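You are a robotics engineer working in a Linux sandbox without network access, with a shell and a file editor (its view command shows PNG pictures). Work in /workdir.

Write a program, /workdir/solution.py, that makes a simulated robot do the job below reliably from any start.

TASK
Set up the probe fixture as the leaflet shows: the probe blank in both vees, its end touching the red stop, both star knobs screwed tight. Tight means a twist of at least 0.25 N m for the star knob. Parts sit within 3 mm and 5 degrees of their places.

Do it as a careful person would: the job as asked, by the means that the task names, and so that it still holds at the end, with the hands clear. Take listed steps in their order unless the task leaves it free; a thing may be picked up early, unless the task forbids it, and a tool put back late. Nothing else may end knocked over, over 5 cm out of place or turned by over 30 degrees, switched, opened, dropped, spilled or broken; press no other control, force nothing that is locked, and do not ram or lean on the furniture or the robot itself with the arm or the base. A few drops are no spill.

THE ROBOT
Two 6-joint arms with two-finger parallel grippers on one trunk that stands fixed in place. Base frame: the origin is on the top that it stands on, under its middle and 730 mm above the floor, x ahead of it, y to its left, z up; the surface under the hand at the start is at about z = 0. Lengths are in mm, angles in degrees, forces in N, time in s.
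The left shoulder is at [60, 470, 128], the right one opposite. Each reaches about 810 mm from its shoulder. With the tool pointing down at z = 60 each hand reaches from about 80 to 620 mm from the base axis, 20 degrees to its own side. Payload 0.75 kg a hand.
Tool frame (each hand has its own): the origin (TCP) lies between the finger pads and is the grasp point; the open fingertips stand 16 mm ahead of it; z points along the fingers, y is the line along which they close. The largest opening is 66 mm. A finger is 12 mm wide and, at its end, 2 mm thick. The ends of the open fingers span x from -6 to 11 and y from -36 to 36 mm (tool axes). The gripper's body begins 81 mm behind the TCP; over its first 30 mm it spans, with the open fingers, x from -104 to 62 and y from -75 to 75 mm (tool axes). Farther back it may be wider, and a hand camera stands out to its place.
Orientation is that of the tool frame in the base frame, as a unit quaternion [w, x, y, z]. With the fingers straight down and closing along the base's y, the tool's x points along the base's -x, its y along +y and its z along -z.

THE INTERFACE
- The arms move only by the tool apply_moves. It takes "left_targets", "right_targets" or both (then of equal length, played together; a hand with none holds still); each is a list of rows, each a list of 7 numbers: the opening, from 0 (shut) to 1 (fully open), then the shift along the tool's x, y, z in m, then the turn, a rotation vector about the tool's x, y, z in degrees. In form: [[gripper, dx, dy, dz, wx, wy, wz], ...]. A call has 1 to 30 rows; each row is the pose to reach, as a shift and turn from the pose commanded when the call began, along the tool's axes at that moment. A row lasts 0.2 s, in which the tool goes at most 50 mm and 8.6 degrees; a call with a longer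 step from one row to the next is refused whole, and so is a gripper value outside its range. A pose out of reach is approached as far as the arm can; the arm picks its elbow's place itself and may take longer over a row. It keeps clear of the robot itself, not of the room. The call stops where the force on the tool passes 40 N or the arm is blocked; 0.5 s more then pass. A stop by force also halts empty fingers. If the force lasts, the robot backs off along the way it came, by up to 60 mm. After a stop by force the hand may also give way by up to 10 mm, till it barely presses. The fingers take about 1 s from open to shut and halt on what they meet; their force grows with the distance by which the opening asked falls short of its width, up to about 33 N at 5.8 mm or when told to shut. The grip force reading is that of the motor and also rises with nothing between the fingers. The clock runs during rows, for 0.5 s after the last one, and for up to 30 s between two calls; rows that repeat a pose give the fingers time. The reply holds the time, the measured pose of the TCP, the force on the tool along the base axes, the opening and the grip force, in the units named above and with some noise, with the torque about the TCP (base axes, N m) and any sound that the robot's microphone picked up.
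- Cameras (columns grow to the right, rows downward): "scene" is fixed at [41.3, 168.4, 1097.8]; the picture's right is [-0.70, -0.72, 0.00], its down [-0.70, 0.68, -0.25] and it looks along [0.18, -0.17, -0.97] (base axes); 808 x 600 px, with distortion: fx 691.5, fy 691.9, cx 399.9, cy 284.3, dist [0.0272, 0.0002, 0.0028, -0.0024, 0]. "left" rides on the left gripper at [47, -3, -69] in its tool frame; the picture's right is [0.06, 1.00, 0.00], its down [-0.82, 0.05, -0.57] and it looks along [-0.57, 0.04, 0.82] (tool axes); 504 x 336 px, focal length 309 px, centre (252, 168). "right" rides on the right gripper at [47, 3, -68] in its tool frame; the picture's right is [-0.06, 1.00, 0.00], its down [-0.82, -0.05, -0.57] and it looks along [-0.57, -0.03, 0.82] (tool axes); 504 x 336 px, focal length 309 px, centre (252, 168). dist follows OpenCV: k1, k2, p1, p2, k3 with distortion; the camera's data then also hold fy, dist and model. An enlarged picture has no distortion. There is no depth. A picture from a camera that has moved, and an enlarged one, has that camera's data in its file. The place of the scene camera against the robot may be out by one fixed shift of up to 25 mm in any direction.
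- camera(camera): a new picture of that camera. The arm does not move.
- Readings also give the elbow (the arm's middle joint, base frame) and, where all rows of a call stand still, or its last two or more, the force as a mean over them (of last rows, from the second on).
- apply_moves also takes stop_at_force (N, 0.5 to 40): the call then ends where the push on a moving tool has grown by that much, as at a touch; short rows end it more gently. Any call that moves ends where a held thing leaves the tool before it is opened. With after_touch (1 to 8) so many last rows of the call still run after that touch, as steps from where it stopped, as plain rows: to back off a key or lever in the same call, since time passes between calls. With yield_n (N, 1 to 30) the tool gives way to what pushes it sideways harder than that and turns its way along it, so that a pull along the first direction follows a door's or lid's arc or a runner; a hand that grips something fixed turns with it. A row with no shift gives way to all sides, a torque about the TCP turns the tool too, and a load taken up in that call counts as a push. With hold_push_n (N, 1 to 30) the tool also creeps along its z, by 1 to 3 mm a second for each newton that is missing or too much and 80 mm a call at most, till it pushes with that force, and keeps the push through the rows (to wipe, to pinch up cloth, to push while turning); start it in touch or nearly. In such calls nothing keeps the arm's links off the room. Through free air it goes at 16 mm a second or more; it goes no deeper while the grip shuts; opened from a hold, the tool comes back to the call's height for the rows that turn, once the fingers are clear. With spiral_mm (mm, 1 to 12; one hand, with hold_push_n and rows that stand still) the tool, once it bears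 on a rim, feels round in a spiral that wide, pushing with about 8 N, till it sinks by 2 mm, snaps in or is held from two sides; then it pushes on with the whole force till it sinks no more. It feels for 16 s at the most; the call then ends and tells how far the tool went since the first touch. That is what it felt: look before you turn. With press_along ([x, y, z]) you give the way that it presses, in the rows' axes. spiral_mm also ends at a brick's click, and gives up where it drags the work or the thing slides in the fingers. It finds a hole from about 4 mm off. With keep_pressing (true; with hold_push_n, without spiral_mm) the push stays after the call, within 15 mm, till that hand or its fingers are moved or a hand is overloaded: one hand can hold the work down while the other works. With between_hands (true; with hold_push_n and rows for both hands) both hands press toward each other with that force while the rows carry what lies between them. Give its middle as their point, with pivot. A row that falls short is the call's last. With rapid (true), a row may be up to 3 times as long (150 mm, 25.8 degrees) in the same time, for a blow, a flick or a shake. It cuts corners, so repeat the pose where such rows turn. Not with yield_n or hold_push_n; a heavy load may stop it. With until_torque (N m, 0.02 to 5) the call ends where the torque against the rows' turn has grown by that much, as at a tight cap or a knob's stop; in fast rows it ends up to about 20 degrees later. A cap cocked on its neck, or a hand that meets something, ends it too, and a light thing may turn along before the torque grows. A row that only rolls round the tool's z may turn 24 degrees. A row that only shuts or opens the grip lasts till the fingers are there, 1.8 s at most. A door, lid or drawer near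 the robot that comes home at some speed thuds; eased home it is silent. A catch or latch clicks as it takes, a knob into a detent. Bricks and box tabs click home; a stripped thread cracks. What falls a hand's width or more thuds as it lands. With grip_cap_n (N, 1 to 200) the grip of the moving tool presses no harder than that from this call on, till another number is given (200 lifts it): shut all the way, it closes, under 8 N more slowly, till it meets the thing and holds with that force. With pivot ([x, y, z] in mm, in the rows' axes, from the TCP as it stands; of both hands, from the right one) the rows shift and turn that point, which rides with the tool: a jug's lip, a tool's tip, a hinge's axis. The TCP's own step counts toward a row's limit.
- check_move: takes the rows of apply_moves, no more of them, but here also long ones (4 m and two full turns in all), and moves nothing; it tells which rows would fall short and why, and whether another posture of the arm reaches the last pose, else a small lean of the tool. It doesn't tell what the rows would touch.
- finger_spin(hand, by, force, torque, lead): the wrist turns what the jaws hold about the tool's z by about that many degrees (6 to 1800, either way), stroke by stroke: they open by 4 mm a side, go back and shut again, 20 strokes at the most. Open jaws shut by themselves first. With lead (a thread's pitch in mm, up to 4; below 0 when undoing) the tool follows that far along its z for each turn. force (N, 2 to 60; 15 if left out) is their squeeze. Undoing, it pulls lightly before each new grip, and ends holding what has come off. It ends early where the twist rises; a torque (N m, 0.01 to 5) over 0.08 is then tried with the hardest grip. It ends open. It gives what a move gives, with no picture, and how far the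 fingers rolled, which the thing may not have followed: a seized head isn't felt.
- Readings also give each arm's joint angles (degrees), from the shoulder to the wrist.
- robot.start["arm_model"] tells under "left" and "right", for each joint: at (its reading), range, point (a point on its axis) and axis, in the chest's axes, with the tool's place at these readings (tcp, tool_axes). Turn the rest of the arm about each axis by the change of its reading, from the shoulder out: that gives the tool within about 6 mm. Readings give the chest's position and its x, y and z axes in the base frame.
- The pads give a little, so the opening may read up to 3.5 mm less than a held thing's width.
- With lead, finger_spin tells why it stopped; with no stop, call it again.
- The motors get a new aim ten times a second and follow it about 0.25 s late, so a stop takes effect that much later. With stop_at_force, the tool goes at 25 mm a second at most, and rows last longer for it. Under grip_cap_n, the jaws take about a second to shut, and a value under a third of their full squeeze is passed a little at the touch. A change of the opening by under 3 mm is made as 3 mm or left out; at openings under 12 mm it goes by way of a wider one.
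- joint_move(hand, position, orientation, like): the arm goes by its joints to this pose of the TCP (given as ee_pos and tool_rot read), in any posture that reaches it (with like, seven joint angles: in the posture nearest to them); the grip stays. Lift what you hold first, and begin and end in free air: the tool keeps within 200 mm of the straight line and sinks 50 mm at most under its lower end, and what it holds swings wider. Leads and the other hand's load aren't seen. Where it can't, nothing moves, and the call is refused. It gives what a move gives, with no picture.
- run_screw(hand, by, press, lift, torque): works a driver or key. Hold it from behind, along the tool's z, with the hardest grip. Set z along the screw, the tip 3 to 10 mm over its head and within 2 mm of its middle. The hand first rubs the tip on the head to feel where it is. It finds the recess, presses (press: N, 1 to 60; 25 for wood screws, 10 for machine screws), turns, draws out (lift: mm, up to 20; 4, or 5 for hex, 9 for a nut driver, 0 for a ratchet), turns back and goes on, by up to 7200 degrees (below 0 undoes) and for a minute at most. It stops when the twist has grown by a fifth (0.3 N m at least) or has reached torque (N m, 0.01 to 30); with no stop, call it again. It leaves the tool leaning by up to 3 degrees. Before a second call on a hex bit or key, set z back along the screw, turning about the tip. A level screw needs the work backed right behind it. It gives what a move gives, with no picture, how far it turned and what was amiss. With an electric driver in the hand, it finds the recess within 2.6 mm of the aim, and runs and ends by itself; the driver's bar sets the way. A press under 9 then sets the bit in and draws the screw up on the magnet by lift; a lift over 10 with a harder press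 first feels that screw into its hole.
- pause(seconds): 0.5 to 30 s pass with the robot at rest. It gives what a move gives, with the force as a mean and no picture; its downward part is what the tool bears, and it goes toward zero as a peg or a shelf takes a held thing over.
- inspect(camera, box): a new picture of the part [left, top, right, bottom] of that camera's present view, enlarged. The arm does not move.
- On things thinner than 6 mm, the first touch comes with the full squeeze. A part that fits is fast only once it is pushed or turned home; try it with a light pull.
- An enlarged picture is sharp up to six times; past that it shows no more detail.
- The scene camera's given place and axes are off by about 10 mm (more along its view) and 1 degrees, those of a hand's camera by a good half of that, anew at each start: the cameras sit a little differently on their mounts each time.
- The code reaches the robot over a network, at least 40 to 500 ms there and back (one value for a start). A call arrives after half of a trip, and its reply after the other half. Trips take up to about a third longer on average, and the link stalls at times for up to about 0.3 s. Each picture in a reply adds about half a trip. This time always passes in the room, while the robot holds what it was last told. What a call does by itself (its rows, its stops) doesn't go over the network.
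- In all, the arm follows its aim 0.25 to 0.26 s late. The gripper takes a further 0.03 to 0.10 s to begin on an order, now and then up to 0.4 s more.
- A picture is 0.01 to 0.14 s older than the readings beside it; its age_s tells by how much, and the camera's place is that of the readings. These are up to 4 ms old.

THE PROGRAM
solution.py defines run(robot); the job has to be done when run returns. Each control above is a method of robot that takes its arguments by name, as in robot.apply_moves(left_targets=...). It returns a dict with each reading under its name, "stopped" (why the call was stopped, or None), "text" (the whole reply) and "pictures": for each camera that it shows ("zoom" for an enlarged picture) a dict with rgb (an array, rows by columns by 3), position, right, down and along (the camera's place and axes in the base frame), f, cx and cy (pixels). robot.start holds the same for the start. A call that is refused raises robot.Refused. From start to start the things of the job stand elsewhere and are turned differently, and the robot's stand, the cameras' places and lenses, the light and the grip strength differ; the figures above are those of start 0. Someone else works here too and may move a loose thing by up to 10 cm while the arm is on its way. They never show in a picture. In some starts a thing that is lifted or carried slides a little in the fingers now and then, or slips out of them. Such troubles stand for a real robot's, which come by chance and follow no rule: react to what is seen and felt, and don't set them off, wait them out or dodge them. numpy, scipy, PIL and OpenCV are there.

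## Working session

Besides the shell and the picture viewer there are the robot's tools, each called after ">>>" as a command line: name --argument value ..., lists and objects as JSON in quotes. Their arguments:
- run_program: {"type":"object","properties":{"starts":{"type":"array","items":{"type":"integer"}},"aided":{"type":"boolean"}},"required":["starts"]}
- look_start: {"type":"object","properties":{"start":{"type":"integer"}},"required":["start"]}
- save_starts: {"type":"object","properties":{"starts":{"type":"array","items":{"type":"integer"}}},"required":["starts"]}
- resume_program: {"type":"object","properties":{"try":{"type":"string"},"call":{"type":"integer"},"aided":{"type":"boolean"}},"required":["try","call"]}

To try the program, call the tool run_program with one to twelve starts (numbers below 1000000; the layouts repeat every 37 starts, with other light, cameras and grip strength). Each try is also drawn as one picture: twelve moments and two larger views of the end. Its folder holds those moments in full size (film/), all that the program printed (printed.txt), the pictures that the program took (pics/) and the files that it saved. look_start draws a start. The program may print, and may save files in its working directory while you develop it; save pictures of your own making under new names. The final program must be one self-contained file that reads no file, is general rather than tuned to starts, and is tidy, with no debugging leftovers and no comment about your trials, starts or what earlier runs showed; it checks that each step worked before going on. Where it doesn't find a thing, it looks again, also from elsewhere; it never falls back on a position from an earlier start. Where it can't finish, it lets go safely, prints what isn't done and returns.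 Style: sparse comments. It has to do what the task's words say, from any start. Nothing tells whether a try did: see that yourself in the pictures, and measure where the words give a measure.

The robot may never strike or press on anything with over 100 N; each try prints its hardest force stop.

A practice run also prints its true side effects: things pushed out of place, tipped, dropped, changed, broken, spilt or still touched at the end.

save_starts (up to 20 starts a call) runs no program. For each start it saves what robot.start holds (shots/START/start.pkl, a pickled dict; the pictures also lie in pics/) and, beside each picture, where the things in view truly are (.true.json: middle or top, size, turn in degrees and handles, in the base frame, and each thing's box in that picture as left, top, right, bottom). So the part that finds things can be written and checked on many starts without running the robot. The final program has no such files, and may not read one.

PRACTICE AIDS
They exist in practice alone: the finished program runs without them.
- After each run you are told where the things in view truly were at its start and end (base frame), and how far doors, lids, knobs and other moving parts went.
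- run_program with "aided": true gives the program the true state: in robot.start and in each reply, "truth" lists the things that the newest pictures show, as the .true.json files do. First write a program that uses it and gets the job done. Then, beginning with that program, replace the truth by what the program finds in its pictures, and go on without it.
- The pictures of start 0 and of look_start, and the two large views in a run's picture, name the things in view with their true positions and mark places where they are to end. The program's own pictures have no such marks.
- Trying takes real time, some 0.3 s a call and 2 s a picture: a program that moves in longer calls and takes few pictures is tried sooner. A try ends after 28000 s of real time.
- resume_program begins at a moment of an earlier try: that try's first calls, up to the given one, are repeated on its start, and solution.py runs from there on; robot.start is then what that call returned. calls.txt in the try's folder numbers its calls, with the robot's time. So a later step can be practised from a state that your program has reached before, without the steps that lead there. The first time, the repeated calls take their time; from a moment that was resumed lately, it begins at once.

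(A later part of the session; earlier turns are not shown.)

```bash
cd /workdir; cat runs/008_start18/log.txt | cut -c1-220; echo ------; cat runs/008_start26/log.txt | cut -c1-220
```

```text
61|92 fingers 0.21084246957396036
79|119 fingers 0.2198283685942399
80|122 misfit [(np.float64(0.18635732273151745), 875), (np.float64(0.17733962370542372), 752), (np.float64(0.3604236189002191), 2102)] [322.83 -17.13 419.61]
84|128   refit dowel pin [-3.53 -1.77 -0.47] [221.3  416.79   8.53]
84|128 dowel pin cost 1.4351719669312895 lean 20.00000000000001 plain 0
86|131   refit dowel pin [-0.12 -0.08 -0.46] [221.18 416.7    8.07]
87|132     22 [-1.09 -1.8  -0.9 ] [ 0.04  0.38 -0.23] F [-0.6, 0.7, 2.5] lag [ 0.75 -0.63  0.03 -1.16  0.41  1.32] w 21.6 
96|142     grasp [-0.32 -0.52  0.38] [-0.41  0.12  0.41] F [0.9, 0.7, 1.8] lag [ 0.58 -0.54  0.01 -1.54 -0.11  1.53] w 21.6 
97|142   refit dowel pin [0.01 0.   0.24] [221.18 416.71   8.31]
98|143     shut [-1.32 -0.75 -0.43] [-0.52  0.54  0.5 ] F [0.5, -1.2, 1.0] lag [ 0.62 -0.26  0.04 -1.58 -0.    1.46] w 6.7 
99|143   inhand [ 0.26 -0.27 -0.45] [ 0.59  0.34 -0.22] w 6.7
101|145   inhand [-0.05  0.03 -0.11] [ 0.09 -0.29 -0.04] w 6.7
103|151   misfit (np.float64(0.2225839446061744), 41)
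104|151   inhand [ 0.27  0.02 -0.11] [-0.02  0.07  0.01] w 6.7
113|162     hover False [ 1.2   1.74 15.74] [ 0.14  0.4  -0.2 ] F [-0.2, 1.2, -1.1] lag [-0.06  1.04  0.69 -0.06 -0.36  0.19] w 6.7 
115|163     down [ 1.9   0.22 16.84] [-0.24  0.23 -0.11] F [0.1, 2.7, -0.3] lag [-0.06  0.82  0.2  -0.04  0.49  0.09] w 6.7 
116|164     down [ 2.95 -1.68 17.75] [-0.77 -0.   -0.18] F [0.4, -1.0, -0.5] lag [-0.03  0.59 -0.19 -0.12  0.53  0.21] w 6.7 
117|165     down [ 3.6  -2.93 18.25] [-1.05 -0.25 -0.23] F [1.2, -0.9, 0.5] lag [-0.07  0.39 -0.61 -0.01  0.78  0.21] w 6.7 
118|166     down [ 4.38 -4.3  17.96] [-1.51 -0.53 -0.18] F [2.1, -2.8, 0.4] lag [-0.08  0.12 -0.69  0.08  0.61  0.12] w 6.7 
119|167     down [ 4.51 -4.69 16.27] [-1.66 -0.57 -0.19] F [1.3, -1.9, 1.3] lag [-0.07 -0.04 -0.81  0.03  0.73  0.15] w 6.7 
120|168     down [ 4.63 -5.23 15.68] [-1.9  -0.58 -0.37] F [1.9, -2.3, 1.3] lag [-0.02 -0.23 -0.86 -0.18  0.74  0.44] w 6.7 
121|168   inhand [-0.02  0.07  0.11] [-0.15  0.14  0.05] w 6.7
122|169     open [ 4.41 -4.37 11.28] [-1.96 -0.51  0.14] F [0.5, -1.8, 1.0] lag [-0.04 -0.22 -0.03 -0.04 -0.1  -0.18] w 16.7 
124|171   refit dowel pin [-0.33  0.46 -0.05] [333.44 -81.07   5.95]
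128|179   refit dowel pin [-2.27 -1.12 -0.71] [247.94 327.26   8.29]
128|179 dowel pin cost 0.463812495968962 lean 9.999999999999975 plain 1
130|181   refit dowel pin [-0.01 -0.04 -0.14] [247.93 327.22   8.16]
131|182     22 [ 0.32 -0.78 -0.18] [0.07 0.23 0.23] F [0.5, -0.6, 1.5] lag [ 0.02 -0.93 -0.17 -0.81  0.1   0.85] w 22.3 
140|191     grasp [ 0.09 -0.46  0.33] [-0.17 -0.2  -0.47] F [-2.4, 1.3, 0.0] lag [ 0.33 -1.21  0.86 -1.11 -0.13  0.79] w 22.3 
141|191   refit dowel pin [-0.01  0.    0.03] [247.92 327.22   8.18]
142|193     shut [-0.1   0.13 -0.18] [ 0.19  0.09 -0.61] F [-5.3, 3.6, -0.9] lag [ 0.28 -0.92  0.66 -0.84  0.18  0.65] w 6.7 
143|193   inhand [ 0.12 -0.21 -0.37] [ 0.51 -0.15 -0.08] w 6.7
145|195   inhand [ 0.32  0.21 -0.44] [-0.32  0.05  0.05] w 6.7
147|199   misfit (np.float64(0.809661633999497), 39)
148|199   inhand [ 0.38 -0.    0.4 ] [ 0.   -0.33 -0.01] w 6.7
157|209     hover False [ 2.91 -0.19 16.8 ] [ 0.04 -0.56 -0.14] F [-1.1, 3.4, -2.6] lag [-0.21  1.22  0.54  0.04  0.04 -0.17] w 6.7 
159|212     down [ 3.53 -0.71 15.71] [-0.32 -0.58 -0.16] F [1.6, -5.7, 8.9] lag [-0.12 -0.2  -0.24 -0.1  -0.04 -0.05] w 6.7 
160|213     down [ 3.8  -1.03 15.7 ] [-0.36 -0.7  -0.19] F [1.3, -3.6, 9.6] lag [-0.15 -0.3  -0.81 -0.02  0.55  0.01] w 6.7 
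161|214     down [ 4.36 -1.88 15.7 ] [-0.77 -0.93 -0.32] F [0.3, -4.0, 11.9] lag [-0.14 -0.72 -0.73  0.02  0.41  0.12] w 6.7 
162|215     down [ 5.03 -2.48 15.49] [-1.09 -1.21 -0.36] F [0.4, -4.1, 12.9] lag [-0.15 -1.09 -0.71  0.15  0.36  0.13] w 6.7 
163|216     down [ 6.   -3.17 14.98] [-1.4  -1.47 -0.37] F [0.6, -2.4, 14.6] lag [-0.14 -1.38 -0.79  0.27  0.33  0.14] w 6.7 
164|217     down [ 6.62 -3.67 15.08] [-1.58 -1.66 -0.37] F [1.1, -1.9, 15.2] lag [-0.14 -1.55 -1.02  0.38  0.51  0.15] w 6.7 
165|217   inhand [-0.25 -0.03 -0.25] [-0.02  0.77  0.  ] w 6.7
166|219     open [ 6.53 -3.21 15.98] [-1.47 -1.69 -0.36] F [-2.0, 5.9, -0.8] lag [-0.16 -1.62 -1.08  0.45  0.72  0.13] w 15.7 
168|221   refit dowel pin [ 0.28  0.15 -0.04] [304.72 -64.21   5.96]
172|228   refit dowel pin [-1.06 -1.41 -0.76] [266.24 193.85   8.24]
172|228 dowel pin cost 0.04772500241204984 lean 0.0 spiral 2.5
174|230   refit dowel pin [ 0.02 -0.03 -0.01] [266.25 193.82   8.23]
175|231     22 [-0.27 -1.86  0.41] [-0.44  0.39  0.22] F [-0.1, -0.8, 2.5] lag [ 0.03 -1.2  -0.21 -0.49  0.12  0.64] w 22.3 
184|241     grasp [0.75 1.45 1.17] [ 0.7  -0.17 -0.17] F [-2.2, 1.6, -0.2] lag [ 0.29 -0.8   0.71 -0.69 -0.28  0.48] w 22.3 
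185|241   refit dowel pin [ 0.03 -0.   -0.02] [266.29 193.82   8.21]
186|242     shut [0.97 1.03 1.37] [ 0.65 -0.27 -0.17] F [-1.4, 1.2, 0.9] lag [ 0.25 -0.81  0.68 -0.64 -0.34  0.41] w 6.4 
187|242   inhand [0.25 0.31 0.05] [-0.61  0.31 -0.  ] w 6.4
189|244   inhand [-0.1   0.11  0.1 ] [-0.15  0.02  0.01] w 6.4
191|247   misfit (np.float64(0.44781594467084695), 56)
192|247   inhand [ 0.05 -0.07 -0.07] [ 0.18 -0.   -0.01] w 6.7
201|258     hover False [-2.16  0.64 13.08] [ 0.18  0.56 -0.16] F [2.2, -8.1, 2.8] lag [-0.17  0.53 -0.21 -0.41 -0.15 -0.3 ] w 6.7 
203|259     down [-2.45  0.65  9.39] [ 0.06  0.56 -0.16] F [-2.4, 1.8, -0.6] lag [-0.17 -0.77  0.28 -0.48 -0.55 -0.29] w 6.7 
204|277     spiral [-1.46  0.72 -1.55] [ 0.43  1.34 -1.88] F [6.5, -13.8, 11.7] lag [0. 0. 0. 0. 0. 0.] w 6.7 
204|277 ['time_s: 277.2', "left joints allow a turn about the tool's z of: [220.0, -120.0]", 'the left tool went since the first touch: [1.4, 0.0, -2.1]']
205|277   inhand [-0.26  0.01 -0.41] [-0.09  0.12  0.  ] w 6.7
206|280     open [-1.19  0.04 -1.66] [ 0.31  1.23 -1.88] F [2.2, -3.1, 1.2] lag [-0.02  0.02 -0.02  0.02 -0.16 -0.03] w 15.7 
208|281   refit dowel pin [ 0.27 -0.36  0.2 ] [384.62   4.32   6.2 ]
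212|288   refit dowel pin [-1.88 -1.47 -0.52] [269.58 218.76   8.48]
212|288 dowel pin cost 0.005651878083530901 lean 0.0 touch 0
214|290   refit dowel pin [-0.04  0.   -0.01] [269.54 218.76   8.47]
215|291     22 [-0.24 -1.16 -0.21] [-0.39 -0.53 -0.27] F [1.1, -0.5, 2.4] lag [ 0.66 -0.37 -0.14  0.95  1.09 -0.14] w 22.3 
221|298     grasp [-0.29 -0.31 -0.24] [ 0.29 -0.07  0.  ] F [2.5, -3.0, -1.4] lag [ 0.69  1.09 -0.15  1.07  1.22 -0.43] w 22.3 
222|298   refit dowel pin [ 0.03  0.01 -0.04] [269.57 218.77   8.42]
223|300     shut [-0.79  0.08 -0.24] [ 0.29 -0.07  0.  ] F [1.7, -1.8, 0.1] lag [ 0.67  0.99 -0.01  1.07  1.19 -0.45] w 6.7 
224|300   inhand [0.68 0.04 0.26] [-0.03  0.3  -0.01] w 6.7
226|302   inhand [ 0.04  0.07 -0.29] [-0.09 -0.13 -0.01] w 6.7
228|305   misfit (np.float64(0.3506683360735053), 29)
229|305   inhand [ 0.17  0.07 -0.23] [-0.05 -0.02  0.  ] w 6.7
238|315     hover False [-0.3   0.03 13.19] [-0.24  0.19  0.19] F [2.9, -5.3, 0.7] lag [0.52 1.92 0.48 0.84 0.52 0.  ] w 6.7 
240|320     touch [-0.28  0.12  2.29] [-0.53  0.04  0.57] F [-2.0, 3.6, -1.1] lag [0. 0. 0. 0. 0. 0.] w 6.7 stopped in row 18 (left hand): the force on the tool changed by as much as was asked; the commanded pose now lie
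241|320   inhand [0.15 0.14 0.1 ] [-0.01  0.18 -0.  ] w 6.7
242|321     open [-0.94  1.21  2.71] [-0.21  0.3   0.45] F [-3.1, 5.1, -0.9] lag [ 0.02  0.07 -0.22 -0.04  0.55  0.14] w 16.7 
244|323   refit dowel pin [ 0.1  -0.17  0.26] [355.14  21.71   6.26]
248|330   refit vee block [-2.87 -1.79 -0.67] [304.65 371.19   8.33]
248|330 vee block cost 0.6012229427068121 lean 10.000000000000012 plain 0
250|332   refit vee block [ 0.   -0.02  0.09] [304.65 371.17   8.42]
251|334     22 [-0.49 -1.61  0.31] [-0.51  0.15  0.7 ] F [0.1, -1.8, 1.2] lag [ 0.03 -0.68 -1.07 -0.37  1.39  0.44] w 42.0 
260|343     grasp [ 0.58 -1.35  0.19] [-0.23 -0.24  0.35] F [3.1, -1.4, -0.7] lag [-0.32  0.77 -0.98 -0.29  0.99  0.01] w 42.0 
261|343   refit vee block [-0.05  0.06 -0.01] [304.6  371.23   8.41]
262|345     shut [ 0.48 -1.1   0.29] [-0.46 -0.21  0.26] F [4.3, -1.1, 1.1] lag [-0.14  0.69 -0.9  -0.51  0.95  0.44] w 27.9 
263|345   inhand [ 0.52  0.04 -0.32] [ 0.16 -0.02 -0.14] w 27.9
265|346   inhand [-0.02  0.04  0.1 ] [-0.14  0.05 -0.03] w 27.9
268|354   misfit (np.float64(0.3539590469184907), 29)
269|354   inhand [-0.04 -0.13 -0.15] [0.29 0.38 0.08] w 27.9
278|367     hover False [-0.46 -1.59 16.29] [-0.48  0.28  0.27] F [2.7, -6.8, -3.3] lag [-0.26  3.17 -1.8   0.4   1.5   0.13] w 27.9 
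280|369     down [-0.21 -1.1   9.4 ] [-0.66  0.44  0.15] F [3.0, -7.1, -0.7] lag [-0.13  1.82 -0.81  0.15  0.62  0.32] w 27.9 
281|370     down [-0.22 -1.26  6.21] [-0.76  0.46  0.01] F [2.6, -8.3, -0.6] lag [-0.1   1.71 -0.76  0.07  0.57  0.5 ] w 27.9 
282|371     down [-0.33 -0.24  6.39] [-0.53  0.52  0.27] F [-0.1, 0.5, -2.6] lag [-0.1   1.61 -1.39  0.12  1.56  0.31] w 27.9 
283|372     down [ 0.69 -2.7   6.86] [-1.21  0.25  0.35] F [-0.1, -2.9, -0.8] lag [-0.1   1.45 -1.86  0.12  1.47  0.22] w 27.9 
284|373     down [ 1.59 -4.07  6.51] [-1.64  0.01  0.33] F [1.1, -4.8, 6.3] lag [-0.09  1.28 -2.17  0.16  1.46  0.24] w 27.9 
285|374     down [ 2.25 -5.13  6.26] [-2.03 -0.12  0.28] F [3.0, -8.6, 7.6] lag [-0.06  1.04 -2.39  0.11  1.5   0.33] w 27.9 
286|375     down [ 2.4  -5.15  6.27] [-2.06 -0.23  0.28] F [2.4, -6.4, 8.3] lag [-0.08  0.95 -2.39  0.21  1.52  0.3 ] w 27.9 
287|375   inhand [ 0.26  0.01 -1.  ] [-0.23  1.1   0.29] w 27.9
288|377     open [ 1.91 -4.67  6.36] [-1.84 -0.3   0.19] F [-1.5, 2.5, -1.1] lag [-0.16  0.95 -2.43  0.36  1.74  0.32] w 35.8 
290|379   refit vee block [-0.2   0.39 -0.98] [318.92 -72.57  19.02]
294|386   refit vee block [-2.69  0.88 -0.7 ] [442.26 289.91   8.3 ]
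294|386 vee block cost 0.043603177433761145 lean 0.0 plain 0
296|391   refit vee block [-0.09 -0.14 -0.27] [442.17 289.77   8.03]
297|392     22 [ 0.6  -1.03 -0.6 ] [-0.7   0.11  0.79] F [0.8, -1.0, 2.1] lag [-0.12 -0.42 -1.   -0.36  1.21 -0.05] w 41.9 
306|402     grasp [-0.06 -0.91  0.04] [-0.29 -0.    0.23] F [3.1, -1.1, -0.2] lag [ 0.11  0.83 -0.84 -0.46  0.73  0.08] w 41.9 
307|402   refit vee block [0.05 0.04 0.11] [442.21 289.81   8.14]
308|404     shut [-0.37 -0.81 -0.06] [-0.29 -0.    0.09] F [4.1, -2.0, 1.4] lag [ 0.11  0.79 -0.75 -0.46  0.68  0.22] w 27.9 
309|404   inhand [-0.11  0.02 -0.53] [0.11 0.07 0.04] w 27.9
311|406   inhand [-0.02  0.02  0.1 ] [-0.1   0.05 -0.01] w 27.9
313|410   misfit (np.float64(0.07774419240875988), 29)
314|410   inhand [ 0.12  0.04 -0.05] [-0.03  0.04 -0.05] w 27.9
323|420     hover False [-0.81 -1.29 18.72] [-0.06  0.22  0.23] F [0.4, -0.5, -2.3] lag [ 0.12  1.78 -1.79 -0.19  1.69 -0.08] w 27.9 
325|422     down [ 0.03 -2.52 17.41] [-0.63 -0.09  0.13] F [3.7, -4.6, 6.8] lag [ 0.14  1.39 -2.39 -0.25  1.79  0.06] w 27.9 
326|423     down [ 0.26 -2.22 17.1 ] [-0.83 -0.39  0.24] F [3.5, -4.6, 8.3] lag [ 0.12  0.85 -2.09 -0.12  1.7  -0.09] w 27.9 
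327|424     down [ 0.63 -2.64 17.  ] [-1.11 -0.55  0.25] F [2.2, -1.9, 11.0] lag [ 0.14  0.51 -2.2  -0.15  1.83 -0.07] w 27.9 
328|425     down [ 0.8  -2.91 16.9 ] [-1.51 -0.67  0.25] F [2.3, -1.6, 12.1] lag [ 0.19  0.02 -2.04 -0.27  1.76 -0.01] w 27.9 
329|426     down [ 0.98 -2.69 16.9 ] [-1.68 -0.86  0.25] F [2.5, -0.3, 15.3] lag [ 0.19 -0.43 -1.99 -0.21  1.9  -0.02] w 27.9 
330|427     down [ 1.3  -2.93 16.8 ] [-2.   -1.13  0.26] F [-0.1, 1.9, 17.3] lag [ 0.19 -0.92 -1.83 -0.17  1.82 -0.03] w 27.9 
331|428     down [ 1.33 -2.89 16.7 ] [-2.14 -1.21  0.26] F [0.5, 1.3, 17.8] lag [ 0.2  -1.12 -1.62 -0.18  1.66 -0.02] w 27.9 
332|428   inhand [ 0.81  0.   -0.25] [-0.03  3.54 -0.09] w 27.9
333|429     open [ 0.2  -2.61  6.01] [-1.68 -0.87  0.13] F [0.9, -1.5, 1.5] lag [ 0.13 -0.31 -1.07 -0.21  0.86  0.06] w 35.8 
335|431   refit vee block [0.3  0.21 1.2 ] [370.04  13.5   21.2 ]
340|440   refit height setter [3.44 1.16 0.22] [ 403.42 -429.51    9.02]
340|440 height setter cost 0.0005011383263644404 lean 0.0 plain 0
342|444   refit height setter [ 0.06 -0.2  -0.2 ] [ 403.48 -429.71    8.83]
343|446     22 [ 1.5  -0.49  3.33] [-0.45 -0.63  0.27] F [0.9, -0.7, 1.9] lag [-0.27 -0.43 -0.66  0.37  0.28 -0.22] w 37.8 
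346|449     grasp [-0.24 -0.35 -0.49] [-0.41  0.29  0.56] F [0.0, 0.4, 1.7] lag [-0.27 -0.34 -0.55  0.26  0.28  0.06] w 37.8 
347|449   refit height setter [ 0.06 -0.08  0.  ] [ 403.54 -429.79    8.83]
348|450     shut [-0.01 -0.05 -0.79] [-0.39  0.18  0.68] F [0.3, -0.2, 4.8] lag [-0.23 -0.33 -0.49  0.26  0.1  -0.01] w 22.7 
349|450   inhand [ 0.55 -0.19 -0.24] [ 0.41  0.36 -0.  ] w 22.7
351|452   inhand [ 0.03 -0.05 -0.14] [ 0.17 -0.04  0.01] w 22.7
353|456   misfit (np.float64(0.4917290476390137), 69)
354|456   inhand [ 0.03  0.01 -0.04] [-0.   -0.04  0.01] w 22.7
363|466     hover False [-0.95  0.61 15.41] [ 0.22  0.33 -0.36] F [-1.8, -2.3, -1.4] lag [ 0.11  1.01  0.35 -0.99  0.15  0.44] w 22.7 
365|468     down [-0.28  1.36 14.1 ] [ 0.75  0.57 -0.52] F [1.9, 4.2, 3.2] lag [-0.17  0.69 -0.52 -0.49  0.18  0.09] w 22.7 
366|469     down [-0.12  1.49 14.  ] [ 0.82  0.47 -0.36] F [-0.9, 0.8, 12.3] lag [-0.15  0.31 -0.77 -0.56  0.7  -0.01] w 22.7 
367|470     down [ 0.12  2.05 13.9 ] [ 1.29  0.39 -0.36] F [-1.1, 0.0, 15.0] lag [-0.22 -0.24 -0.73 -0.4   0.75 -0.16] w 22.7 
368|471     down [ 0.79  3.54 13.5 ] [ 1.84  0.22 -0.36] F [-0.4, -0.7, 16.9] lag [-0.26 -0.66 -0.84 -0.29  0.72 -0.25] w 22.7 
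369|472     down [ 1.3   5.27 12.81] [ 2.46 -0.04 -0.44] F [-0.6, 0.5, 19.2] lag [-0.24 -1.09 -0.86 -0.25  0.5  -0.16] w 22.7 
370|473     down [ 1.41  5.76 12.61] [ 2.62 -0.07 -0.44] F [-0.9, 1.1, 20.2] lag [-0.25 -1.19 -0.88 -0.19  0.46 -0.19] w 22.7 
371|473   inhand [ 1.75  0.19 -2.26] [-0.22  1.49 -0.  ] w 22.7
372|475     open [ 1.86  6.78 12.61] [ 2.85 -0.19 -0.44] F [0.0, 0.6, 0.5] lag [-0.24 -1.17 -0.9  -0.2   0.2  -0.19] w 31.6 
374|477   refit height setter [-0.1  -0.64  0.02] [243.8  -93.18   8.02]
378|483   refit end stop [ 2.18  1.52 -1.09] [ 441.37 -253.42    7.91]
378|483 end stop cost 1.3367313389892188 lean 20.00000000000001 plain 0
380|486   refit end stop [ 0.15 -0.05 -0.03] [ 441.52 -253.47    7.88]
381|487     22 [ 0.01  1.18 -0.5 ] [ 0.17 -0.01  0.28] F [-0.1, 1.4, 1.9] lag [-0.26 -0.25 -0.63 -0.37  0.24  0.28] w 33.7 
390|498     grasp [ 0.63 -4.12 -1.32] [-0.4   0.18 -0.11] F [-0.9, 0.2, -2.7] lag [-0.36  1.26  0.48  0.59 -0.26 -0.65] w 33.7 
391|498   refit end stop [-0.02  0.04  0.12] [ 441.5  -253.43    8.  ]
392|499     shut [ 0.71 -5.2  -0.64] [-0.82  0.28  0.06] F [-0.5, -0.8, -0.4] lag [-0.36  1.23  0.26  0.1   0.26 -0.51] w 18.5 
393|499   inhand [ 0.18 -0.36  0.2 ] [ 0.61  0.1  -0.21] w 18.5
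395|501   inhand [ 0.01 -0.04 -0.04] [ 0.08  0.   -0.02] w 18.5
397|503   misfit (np.float64(0.4986498063919979), 39)
398|503   inhand [ 0.03 -0.02  0.08] [ 0.03  0.   -0.  ] w 18.5
407|514     hover False [-0.85 -0.41 13.25] [ 0.11  0.62 -0.43] F [3.4, 6.3, -0.5] lag [ 0.05  1.89 -0.73 -0.86  0.37  0.07] w 18.5 
409|516     down [-0.69 -0.34 10.05] [ 0.25  0.82 -0.38] F [-1.4, -1.7, 0.6] lag [-0.07  0.79 -0.92 -0.55  0.53 -0.12] w 18.5 
< truncated lines 158-190 >
....29  0.17] w 30.0 
478|598     grasp [ 0.9  -0.8  -0.84] [-0.39 -0.43  0.64] F [3.6, 1.5, -0.1] lag [-0.28  1.19 -0.63 -0.37  0.36 -0.2 ] w 30.0 
479|598   refit heel post [-0.02  0.08 -0.1 ] [ 376.07 -212.43    8.18]
480|600     shut [ 0.07 -0.59 -0.75] [-0.32 -0.29  0.54] F [2.0, 2.5, -0.1] lag [-0.26  1.13 -0.57 -0.19  0.43 -0.17] w 14.6 
481|600   inhand [ 0.31 -0.2   1.35] [ 0.31  1.1  -0.06] w 14.6
483|602   inhand [-0.13 -0.02  0.36] [ 0.01  0.17 -0.01] w 14.6
485|606   misfit (np.float64(0.1862090498626142), 35)
486|606   inhand [-0.03 -0.    0.08] [ 0.02  0.13 -0.  ] w 14.6
495|616     hover False [-1.79 -0.61 17.11] [-0.08  0.47 -0.25] F [-2.2, -6.5, -1.8] lag [ 0.04  0.33  0.65 -0.69 -0.14  0.02] w 14.6 
497|618     down [ 0.15 -0.23  7.83] [-0.07  0.37 -0.23] F [0.8, 0.6, 0.8] lag [-0.09 -0.33  0.02 -0.8  -0.28 -0.  ] w 14.6 
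498|620     down [ 0.23 -0.01  2.61] [-0.32  0.57 -0.25] F [1.5, 2.0, 1.9] lag [-0.13  0.14 -0.65 -0.68  0.22 -0.12] w 14.6 
499|621     down [ 0.21 -0.03 -0.79] [-0.33  0.57 -0.13] F [0.4, 2.6, 5.2] lag [-0.13  0.1  -0.69 -0.66  0.29 -0.26] w 14.6 
500|622     down [ 0.57  0.45 -0.98] [-0.21  0.47 -0.12] F [0.2, 1.9, 14.5] lag [-0.13 -0.1  -1.05 -0.69  0.68 -0.33] w 14.6 
501|623     down [ 0.77  0.63 -1.05] [ 0.06  0.27 -0.2 ] F [-0.1, 1.2, 16.8] lag [-0.11 -0.56 -0.91 -0.79  0.71 -0.21] w 14.6 
502|624     down [ 0.83  0.64 -1.05] [ 0.07  0.16 -0.2 ] F [-0.1, -0.6, 17.7] lag [-0.07 -0.66 -0.91 -0.89  0.76 -0.16] w 14.6 
503|624   inhand [ 0.59 -0.02 -0.41] [ 0.01  1.15 -0.  ] w 14.6
504|626     open [ 0.33 -0.71 -0.67] [-0.17  0.36 -0.34] F [-0.2, -1.1, 0.4] lag [-0.11 -0.73 -0.89 -0.78  1.11 -0.14] w 24.5 
506|628   refit heel post [ 0.14 -0.05 -0.09] [306.95  50.25   7.91]
511|638   refit probe blank [-0.46 -0.29 -1.92] [401.98 399.52  29.08]
511|638 probe blank cost 0.4231256546568688 lean 90.00000000000001 plain 0
513|644   refit probe blank [-0.44 -0.31 -0.49] [401.54 399.21  28.6 ]
514|645     22 [0.75 0.23 2.8 ] [ 0.23 -0.57 -0.34] F [0.8, -0.4, 0.8] lag [ 0.18 -0.54 -0.97 -0.88  0.96  0.46] w 18.2 
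523|655     grasp [0.84 0.36 0.07] [ 0.4  -0.42 -0.31] F [-0.8, 0.5, -1.6] lag [ 0.13  0.73  0.12 -0.81  0.89  0.29] w 18.2 
524|655   refit probe blank [-0.01  0.22 -0.35] [401.53 399.44  28.25]
525|657     shut [ 0.75 -0.52  0.48] [ 0.48 -0.5  -0.23] F [-2.9, 0.5, 0.3] lag [-0.05  0.72  0.05 -0.68  0.94 -0.05] w 2.5 
526|657   inhand [ 0.02  0.04 -0.63] [-0.   -0.06 -0.24] w 2.5
528|658   inhand [0.04 0.18 2.46] [0.03 2.98 0.  ] w 2.5
530|662   misfit (np.float64(0.28233518949431896), 23)
531|662   inhand [ 0.09 -0.    1.32] [0.02 2.65 0.06] w 2.5
540|673     hover False [-0.35 -0.97  6.36] [-0.42  0.01  0.01] F [2.1, -4.5, -1.7] lag [-0.21  2.47 -1.75  0.32  1.38 -0.04] w 2.5 
542|674     down [-0.59 -0.79  4.35] [-0.78  0.21  0.11] F [1.3, -3.5, 3.7] lag [-0.09  0.95 -1.35 -0.04  1.17  0.02] w 2.5 
543|676     down [-0.05 -1.37  4.15] [-1.08  0.05  0.28] F [2.4, -4.6, 6.9] lag [-0.07  0.68 -1.56 -0.05  1.3  -0.14] w 2.5 
544|676     down [ 0.43 -2.03  4.15] [-1.33 -0.21  0.4 ] F [1.0, -2.9, 11.3] lag [-0.11  0.41 -1.81  0.06  1.46 -0.32] w 2.5 
545|676   inhand [0.23 0.05 2.23] [-0.03  1.59 -0.43] w 2.5
546|678     open [ 0.25 -0.81 -0.64] [-1.18 -0.26  0.3 ] F [2.4, -3.1, 1.4] lag [-0.1   0.32 -0.72  0.17  0.58 -0.16] w 12.5 
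548|680   refit probe blank [ 0.48 -0.38 -1.24] [395.72  56.37  40.06]
553|690   refit strap clamp [ 1.57 -0.47 -0.67] [ 275.14 -201.27    8.83]
553|690 strap clamp cost 0.11448051626397211 lean 0.0 plain 0
555|696   refit strap clamp [-0.15  0.17 -0.35] [ 274.99 -201.09    8.48]
556|697     22 [0.37 1.42 2.77] [ 0.9  -0.04 -0.31] F [0.6, 1.6, 1.7] lag [ 0.05 -0.54 -0.28 -0.7  -0.15  0.46] w 36.0 
565|706     grasp [ 0.16 -0.96  0.88] [-0.56 -0.11  0.33] F [0.0, -2.0, -1.8] lag [-0.21  1.09  0.39 -0.31 -0.02  0.13] w 36.0 
566|706   refit strap clamp [-0.08  0.08 -0.16] [ 274.91 -201.01    8.31]
567|708     shut [ 0.57 -0.43  1.38] [-0.45 -0.12  0.33] F [-0.5, -0.8, 0.5] lag [-0.24  1.08  0.29 -0.23  0.    0.04] w 21.3 
568|708   inhand [-0.17 -0.08  0.79] [ 0.19 -0.27 -0.14] w 21.3
570|709   inhand [-0.03 -0.02  0.15] [ 0.05 -0.08  0.02] w 21.3
572|712   misfit (np.float64(0.1343215317860978), 17)
573|712   inhand [-0.    0.06 -0.29] [-0.21  0.15  0.16] w 21.3
582|722     hover False [ 0.63 -1.12 30.25] [-0.16  0.16 -0.22] F [2.8, 3.7, -0.5] lag [ 0.2   1.52 -0.53 -0.76  0.32  0.71] w 21.3 
584|724     down [ 1.06 -0.27 28.29] [ 0.29  0.04 -0.21] F [0.9, 3.1, 1.0] lag [ 0.15  1.15 -0.73 -0.64  0.44  0.62] w 21.3 
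585|725     down [-0.29 -0.17 24.03] [ 0.68  0.17 -0.2 ] F [0.4, 4.4, 0.3] lag [ 0.16  0.74 -0.4  -0.32  0.23  0.53] w 21.3 
586|726     down [ 0.2   0.43 21.76] [ 0.96 -0.13 -0.19] F [0.0, 3.0, 1.3] lag [ 0.2   0.38 -0.55 -0.47  0.36  0.61] w 21.3 
587|727     down [ 0.12  0.63 17.3 ] [ 1.29 -0.22 -0.18] F [-1.2, 2.4, 1.2] lag [ 0.18  0.07 -0.35 -0.38  0.13  0.55] w 21.3 
588|729     down [ 0.06  0.55 14.22] [ 1.38 -0.36 -0.17] F [-1.2, 2.0, 0.8] lag [ 0.22 -0.23 -0.44 -0.46  0.38  0.6 ] w 21.3 
589|730     down [ 0.04  1.24 10.63] [ 1.38 -0.36 -0.16] F [-2.7, -1.3, 5.3] lag [ 0.26 -0.27 -0.85 -0.46  0.84  0.64] w 21.3 
590|731     down [-0.35  1.4   7.55] [ 1.6  -0.41 -0.04] F [-3.8, 0.1, 5.9] lag [ 0.29 -0.48 -0.63 -0.4   0.6   0.52] w 21.3 
591|731   inhand [-0.32 -0.02 -0.31] [ 0.2  -2.82 -0.05] w 21.3
592|733     open [-0.36  1.4   7.26] [ 1.6  -0.41 -0.04] F [1.1, 0.3, 0.5] lag [ 0.29 -0.46 -0.6  -0.4   0.55  0.52] w 30.2 
594|735   refit strap clamp [-0.6   0.09  1.78] [286.7  -54.09  45.08]
598|742   refit strap clamp [ 2.52 -0.78 -1.7 ] [ 225.66 -263.23    7.8 ]
598|742 strap clamp cost inf lean 39.99999999999999 plain 0
602|749   refit washer [ 3.37 -0.05 -0.94] [ 247.75 -373.65   16.06]
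602|749 washer cost 1.0008849955653072 lean 0.0 plain 0
604|754   refit washer [0.15 0.05 0.17] [ 247.89 -373.6    16.23]
605|756     22 [-0.83  0.35  0.39] [ 0.46  0.08 -0.61] F [0.4, -0.1, 1.1] lag [ 0.2  -0.77 -0.31 -0.47 -0.04  0.42] w 36.0 
609|760     grasp [ 0.23 -0.01 -0.23] [ 0.25  0.3  -0.42] F [2.5, 1.3, -1.8] lag [-0.06  0.68 -0.43 -0.26  0.03  0.38] w 36.0 
610|760   refit washer [0.04 0.   0.08] [ 247.93 -373.6    16.31]
611|761     shut [ 0.02 -0.   -0.43] [ 0.36  0.31 -0.31] F [3.3, 2.1, 0.3] lag [-0.13  0.66 -0.35 -0.12 -0.05  0.1 ] w 20.4 
612|761   inhand [ 0.3  -0.19 -0.16] [-0.36  1.45  0.  ] w 20.4
614|763   inhand [-0.32 -0.03  0.54] [0.02 0.85 0.  ] w 20.4
616|768   misfit (np.float64(0.15927255307739305), 24)
617|768   inhand [0.64 0.22 0.27] [ 0.05  1.23 -0.  ] w 20.3
626|778     hover False [ 0.92  0.12 25.34] [ 0.16 -0.27 -0.19] F [0.1, 0.3, 0.0] lag [ 0.18  0.55 -0.42 -0.87  0.19  0.83] w 20.3 
628|780     down [-0.44 -1.11 16.13] [-0.14 -0.07 -0.05] F [1.2, 4.0, 1.8] lag [ 0.24 -0.35 -0.54 -0.83 -0.35  0.7 ] w 20.3 
629|782     down [-0.86 -1.32 13.23] [-0.11  0.04  0.06] F [1.5, 6.3, 3.6] lag [ 0.22 -0.47 -0.57 -0.71 -0.17  0.54] w 20.3 
630|783     down [-0.77 -1.11  9.64] [ 0.    0.01 -0.04] F [1.2, 5.6, 2.5] lag [ 0.21 -0.53 -0.54 -0.68 -0.24  0.62] w 20.3 
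631|784     down [-0.86 -0.89  7.84] [ 0.11 -0.01 -0.04] F [0.7, 3.6, 7.0] lag [ 0.22 -0.72 -0.68 -0.65 -0.04  0.64] w 20.3 
632|785     down [-0.73 -0.86  6.76] [ 0.2  -0.15 -0.04] F [-0.2, 1.8, 15.5] lag [ 0.25 -0.98 -0.83 -0.75  0.24  0.7 ] w 20.3 
633|786     down [-0.62 -0.73  6.57] [ 0.31 -0.18 -0.04] F [-1.3, 0.0, 21.4] lag [ 0.23 -1.27 -1.12 -0.73  0.7   0.71] w 20.3 
634|787     down [-0.68 -0.67  6.49] [ 0.5  -0.35 -0.04] F [-1.5, -2.4, 25.6] lag [ 0.26 -1.69 -1.22 -0.79  0.96  0.78] w 20.3 
635|788     down [-0.57 -0.54  6.49] [ 0.61 -0.38 -0.05] F [-2.8, -1.9, 27.6] lag [ 0.24 -1.78 -1.21 -0.75  0.93  0.76] w 20.3 
636|788   inhand [-0.73  0.08  1.25] [-0.08  3.32  0.01] w 20.3
637|789     open [ -1.61  -4.83 -11.37] [-1.05  0.53  0.03] F [1.1, 2.0, 1.6] lag [ 0.11 -0.06 -0.44 -0.76  0.36  0.51] w 30.2 
639|791   refit washer [-0.1  -0.27 -0.09] [283.77 -52.41  54.21]
643|798   refit washer [ 2.81 -0.56 -0.79] [ 247.91 -414.16   16.21]
643|798 washer cost 0.3377773556115018 lean 9.999999999999975 plain 0
645|800   refit washer [ 0.03  0.12 -0.17] [ 247.94 -414.04   16.04]
646|801     22 [-0.19  2.65  0.78] [0.59 0.07 0.01] F [0.0, 0.4, 1.7] lag [-0.37 -1.01 -0.31  0.18  0.15 -0.53] w 36.0 
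655|811     grasp [0.26 0.81 0.11] [ 0.08  0.04 -0.2 ] F [-3.4, -0.9, 0.3] lag [-0.04 -0.78  0.52 -0.13  0.12  0.02] w 36.0 
656|811   refit washer [0.02 0.01 0.05] [ 247.96 -414.03   16.09]
657|812     shut [1.17 0.51 0.3 ] [ 0.21 -0.04 -0.2 ] F [-3.2, 0.1, 0.0] lag [-0.35 -0.7   0.44  0.13  0.06 -0.49] w 20.9 
658|812   inhand [-0.21 -0.05 -0.04] [ 0.11 -1.32 -0.02] w 20.9
660|814   inhand [-0.33  0.04  0.52] [ 0.23 -0.67 -0.03] w 20.9
662|818   misfit (np.float64(0.21953091291042168), 25)
663|818   inhand [ 0.08 -0.17 -0.17] [-0.37  0.66  0.06] w 20.4
672|828     hover False [-1.29 -1.13 23.9 ] [-0.11  0.57 -0.21] F [0.6, 1.3, 1.2] lag [ 0.18  0.28 -0.97 -0.87  0.37  0.09] w 20.4 
674|830     down [-1.81 -2.48 17.4 ] [-0.16  0.67 -0.19] F [0.9, 3.4, 12.7] lag [ 0.13  0.03 -0.84 -0.8   0.35  0.01] w 20.4 
675|831     down [-1.7  -1.81 15.71] [ 0.16  0.59 -0.27] F [1.9, 4.5, 13.5] lag [ 0.13 -0.18 -0.88 -0.72  0.28  0.09] w 20.4 
676|832     down [-1.28  0.14 13.12] [ 0.78  0.42 -0.25] F [2.6, 7.9, 5.6] lag [ 0.13 -0.33 -0.82 -0.57 -0.26  0.05] w 20.4 
677|833     down [-0.99  0.36  8.83] [ 0.95  0.38 -0.33] F [4.6, 9.8, 3.9] lag [ 0.1  -0.39 -0.63 -0.53 -0.55  0.1 ] w 20.4 
678|834     down [-1.07  0.67  6.14] [ 1.    0.28 -0.33] F [3.2, 8.6, 5.5] lag [ 0.15 -0.47 -0.73 -0.6  -0.47  0.15] w 20.4 
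679|836     down [-0.78  0.95  2.54] [ 1.    0.28 -0.32] F [3.4, 9.4, 5.0] lag [ 0.13 -0.38 -0.97 -0.59 -0.32  0.13] w 20.4 
680|837     down [-1.09  0.53 -1.25] [ 1.01  0.28 -0.31] F [3.0, 7.9, 4.6] lag [ 0.14 -0.52 -0.75 -0.59 -0.4   0.12] w 20.4 
681|838     down [-1.09  0.73 -2.55] [ 1.01  0.28 -0.3 ] F [3.7, 8.4, 4.3] lag [ 0.15 -0.45 -0.76 -0.59 -0.46  0.13] w 20.4 
682|838   inhand [ 0.16 -0.01  0.23] [-0.1  -1.67  0.01] w 20.4
683|839     open [-1.32  0.53 -2.66] [ 1.05  0.44 -0.29] F [-0.9, -2.5, -0.2] lag [ 0.1  -0.49 -0.68 -0.42 -0.46  0.04] w 30.4 
685|841   refit washer [-0.29  0.63 -0.14] [334.14  34.77  54.16]
689|849   refit star knob [ 2.18 -0.73  0.42] [ 339.76 -343.26    9.92]
689|849 star knob cost 5.328409592713269e-05 lean 0.0 plain 0
691|854   refit star knob [ 0.2   0.08 -1.08] [ 339.96 -343.18    8.83]
692|855     22 [0.5  0.4  2.18] [ 0.65  0.13 -0.78] F [1.2, 1.1, 2.2] lag [-0.08 -0.46 -0.55 -0.26  0.33  0.3 ] w 53.1 
700|863     grasp [ 0.05  0.39 -0.33] [ 0.36  0.06 -0.25] F [0.7, -0.5, -1.2] lag [-0.02  0.98  0.28 -0.31  0.08  0.08] w 53.1 
701|863   refit star knob [ 0.05  0.02 -0.06] [ 340.01 -343.17    8.78]
702|865     shut [ 0.25  0.38 -0.03] [ 0.36  0.06 -0.25] F [-0.2, -0.2, -0.9] lag [-0.04  0.97  0.21 -0.31  0.15  0.07] w 38.8 
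703|865   inhand [-0.24 -0.1   0.37] [ 0.03 -0.77 -0.2 ] w 38.8
705|866   inhand [-0.01  0.13  0.  ] [-0.29 -0.24 -0.08] w 38.8
707|869   misfit (np.float64(0.2730725116058908), 33)
708|869   inhand [ 0.34 -0.01  0.08] [ 0.11  0.45 -0.52] w 38.2
717|879     hover False [ 0.42  0.39 18.4 ] [ 0.27  0.07 -0.06] F [1.7, 4.1, 1.1] lag [ 0.13  1.4  -0.19 -0.82 -0.04  0.53] w 38.2 
719|880     down [-0.64 -1.87 15.11] [-0.2   0.2  -0.05] F [2.7, 4.6, 5.9] lag [ 0.16  1.3  -0.75 -0.93  0.3   0.58] w 38.2 
720|882     down [-0.55 -1.68 15.01] [ 0.17  0.02 -0.04] F [1.4, 3.4, 8.3] lag [ 0.16  0.87 -0.63 -0.91  0.19  0.57] w 38.2 
721|882     down [-0.97 -0.46 13.41] [ 0.43  0.03 -0.04] F [1.8, 5.8, 4.7] lag [ 0.2   0.8  -0.79 -0.78  0.21  0.58] w 38.2 
722|942     spin [ 0.01  7.43 15.99] [  -0.73   -0.05 -148.83] F [-0.5, -0.1, 0.6] lag [0. 0. 0. 0. 0. 0.] w 65.9 
722|942 ['time_s: 941.8', 'fingers rolled: 510.0', 'strokes: 5']
724|997     spin [-4.65  0.02 15.61] [ -0.19  -0.3  -47.54] F [0.1, 1.3, 0.3] lag [0. 0. 0. 0. 0. 0.] w 65.9 the twist at the wrist rose to the torque asked for
724|997 ['time_s: 997.1', 'fingers rolled: 204.0', 'strokes: 5', 'stopped: the twist at the wrist rose to the torque asked for']
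727|999   refit star knob [-0.03  0.19  0.23] [283.79 -51.91  58.53]
731|1006   refit star knob [ 1.98  0.61 -0.43] [ 267.69 -323.85    9.07]
731|1006 star knob cost 0.3947940405019117 lean 9.999999999999975 plain 0
733|1009   refit star knob [ 0.17  0.01 -0.29] [ 267.86 -323.84    8.79]
734|1010     22 [ 0.6  -0.06  1.34] [ 0.06 -0.15 -0.14] F [0.1, 0.6, 2.7] lag [-0.3  -0.85 -0.27  1.07  0.19 -0.95] w 53.1 
743|1020     grasp [0.61 1.14 1.03] [ 0.17 -0.19 -0.41] F [-2.4, -1.3, 0.6] lag [-0.4  -0.92  0.68  1.11  0.29 -1.04] w 53.1 
744|1020   refit star knob [0.05 0.03 0.05] [ 267.9  -323.81    8.84]
745|1022     shut [1.63 1.65 1.23] [ 0.1  -0.28 -0.41] F [-2.6, -1.1, 0.8] lag [-0.32 -0.79  0.47  0.96  0.29 -0.85] w 38.9 
746|1022   inhand [-0.18  0.1   0.39] [-0.39 -1.3   0.32] w 38.9
748|1024   inhand [ 0.22  0.07 -0.31] [-0.14 -0.46  0.22] w 38.9
750|1027   misfit (np.float64(0.22743854242956923), 20)
751|1027   inhand [ 0.33 -0.02 -0.07] [0.09 0.3  0.25] w 38.9
760|1038     hover False [-2.88  2.81 20.17] [0.61 0.49 0.06] F [1.0, 1.2, 2.0] lag [-0.33 -0.57 -0.66  0.03  0.42 -0.09] w 38.9 
762|1039     down [-3.97  1.49 14.98] [0.24 0.67 0.07] F [2.5, 3.2, 12.1] lag [-0.29 -0.57 -1.06  0.02  0.45 -0.06] w 38.9 
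763|1040     down [-4.    1.6  14.88] [0.46 0.53 0.07] F [2.4, 3.7, 14.8] lag [-0.27 -0.88 -1.03 -0.01  0.47 -0.05] w 38.9 
764|1041     down [-3.79  2.04 14.68] [0.73 0.29 0.08] F [2.6, 2.3, 17.0] lag [-0.24 -1.19 -0.98 -0.1   0.37 -0.01] w 38.8 
765|1106     spin [-4.26 13.57 24.72] [   9.57   15.65 -123.71] F [-0.8, -1.6, 0.6] lag [0. 0. 0. 0. 0. 0.] w 0.0 the grip shut on nothing
765|1106 ['time_s: 1106.2', 'fingers rolled: 152.0', 'strokes: 4', 'stopped: the grip shut on nothing']
768|1108   refit star knob [-0.17  0.13  0.62] [334.15  34.33  58.92]
------
61|101 fingers 0.13233040205279867
79|129 fingers 0.17827204686167525
80|132 misfit [(np.float64(0.2063194059666266), 757), (np.float64(0.20992921757144925), 709), (np.float64(0.38192695260395526), 2231)] [339.02  32.86 518.32]
84|136   refit dowel pin [-2.06 -1.59  0.12] [171.05 377.26   0.12]
84|136 dowel pin cost 1.4489326243215093 lean 19.999999999999993 plain 0
86|138   refit dowel pin [-0.01 -0.01  0.12] [171.04 377.25   0.24]
87|139     22 [ 8.51 10.4  30.38] [ 0.86 -8.45 12.68] F [3.8, -0.8, -0.2] lag [ 55.12 -35.8    3.17 -18.92  -1.02  91.03] w 21.6 
96|147     grasp [ 7.6  10.39 50.98] [ 0.84 -8.45 12.59] F [1.8, -0.6, 0.2] lag [  78.31 -182.87   -6.73    3.97   69.56  -26.46] w 21.6 
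97|147   refit dowel pin [0.02 0.06 0.09] [171.05 377.31   0.34]
98|149     shut [ 7.61 10.72 50.96] [ 0.82 -8.57 12.37] F [1.5, -0.2, -0.3] lag [  78.3  -182.98   -6.68    4.06   69.53  -26.27] w 0.0 
99|149   inhand [-0.08  0.07 -0.02] [0.23 0.26 0.04] w 0.0
101|151   inhand [0. 0. 0.] [ 0. -0.  0.] w 0.0
```

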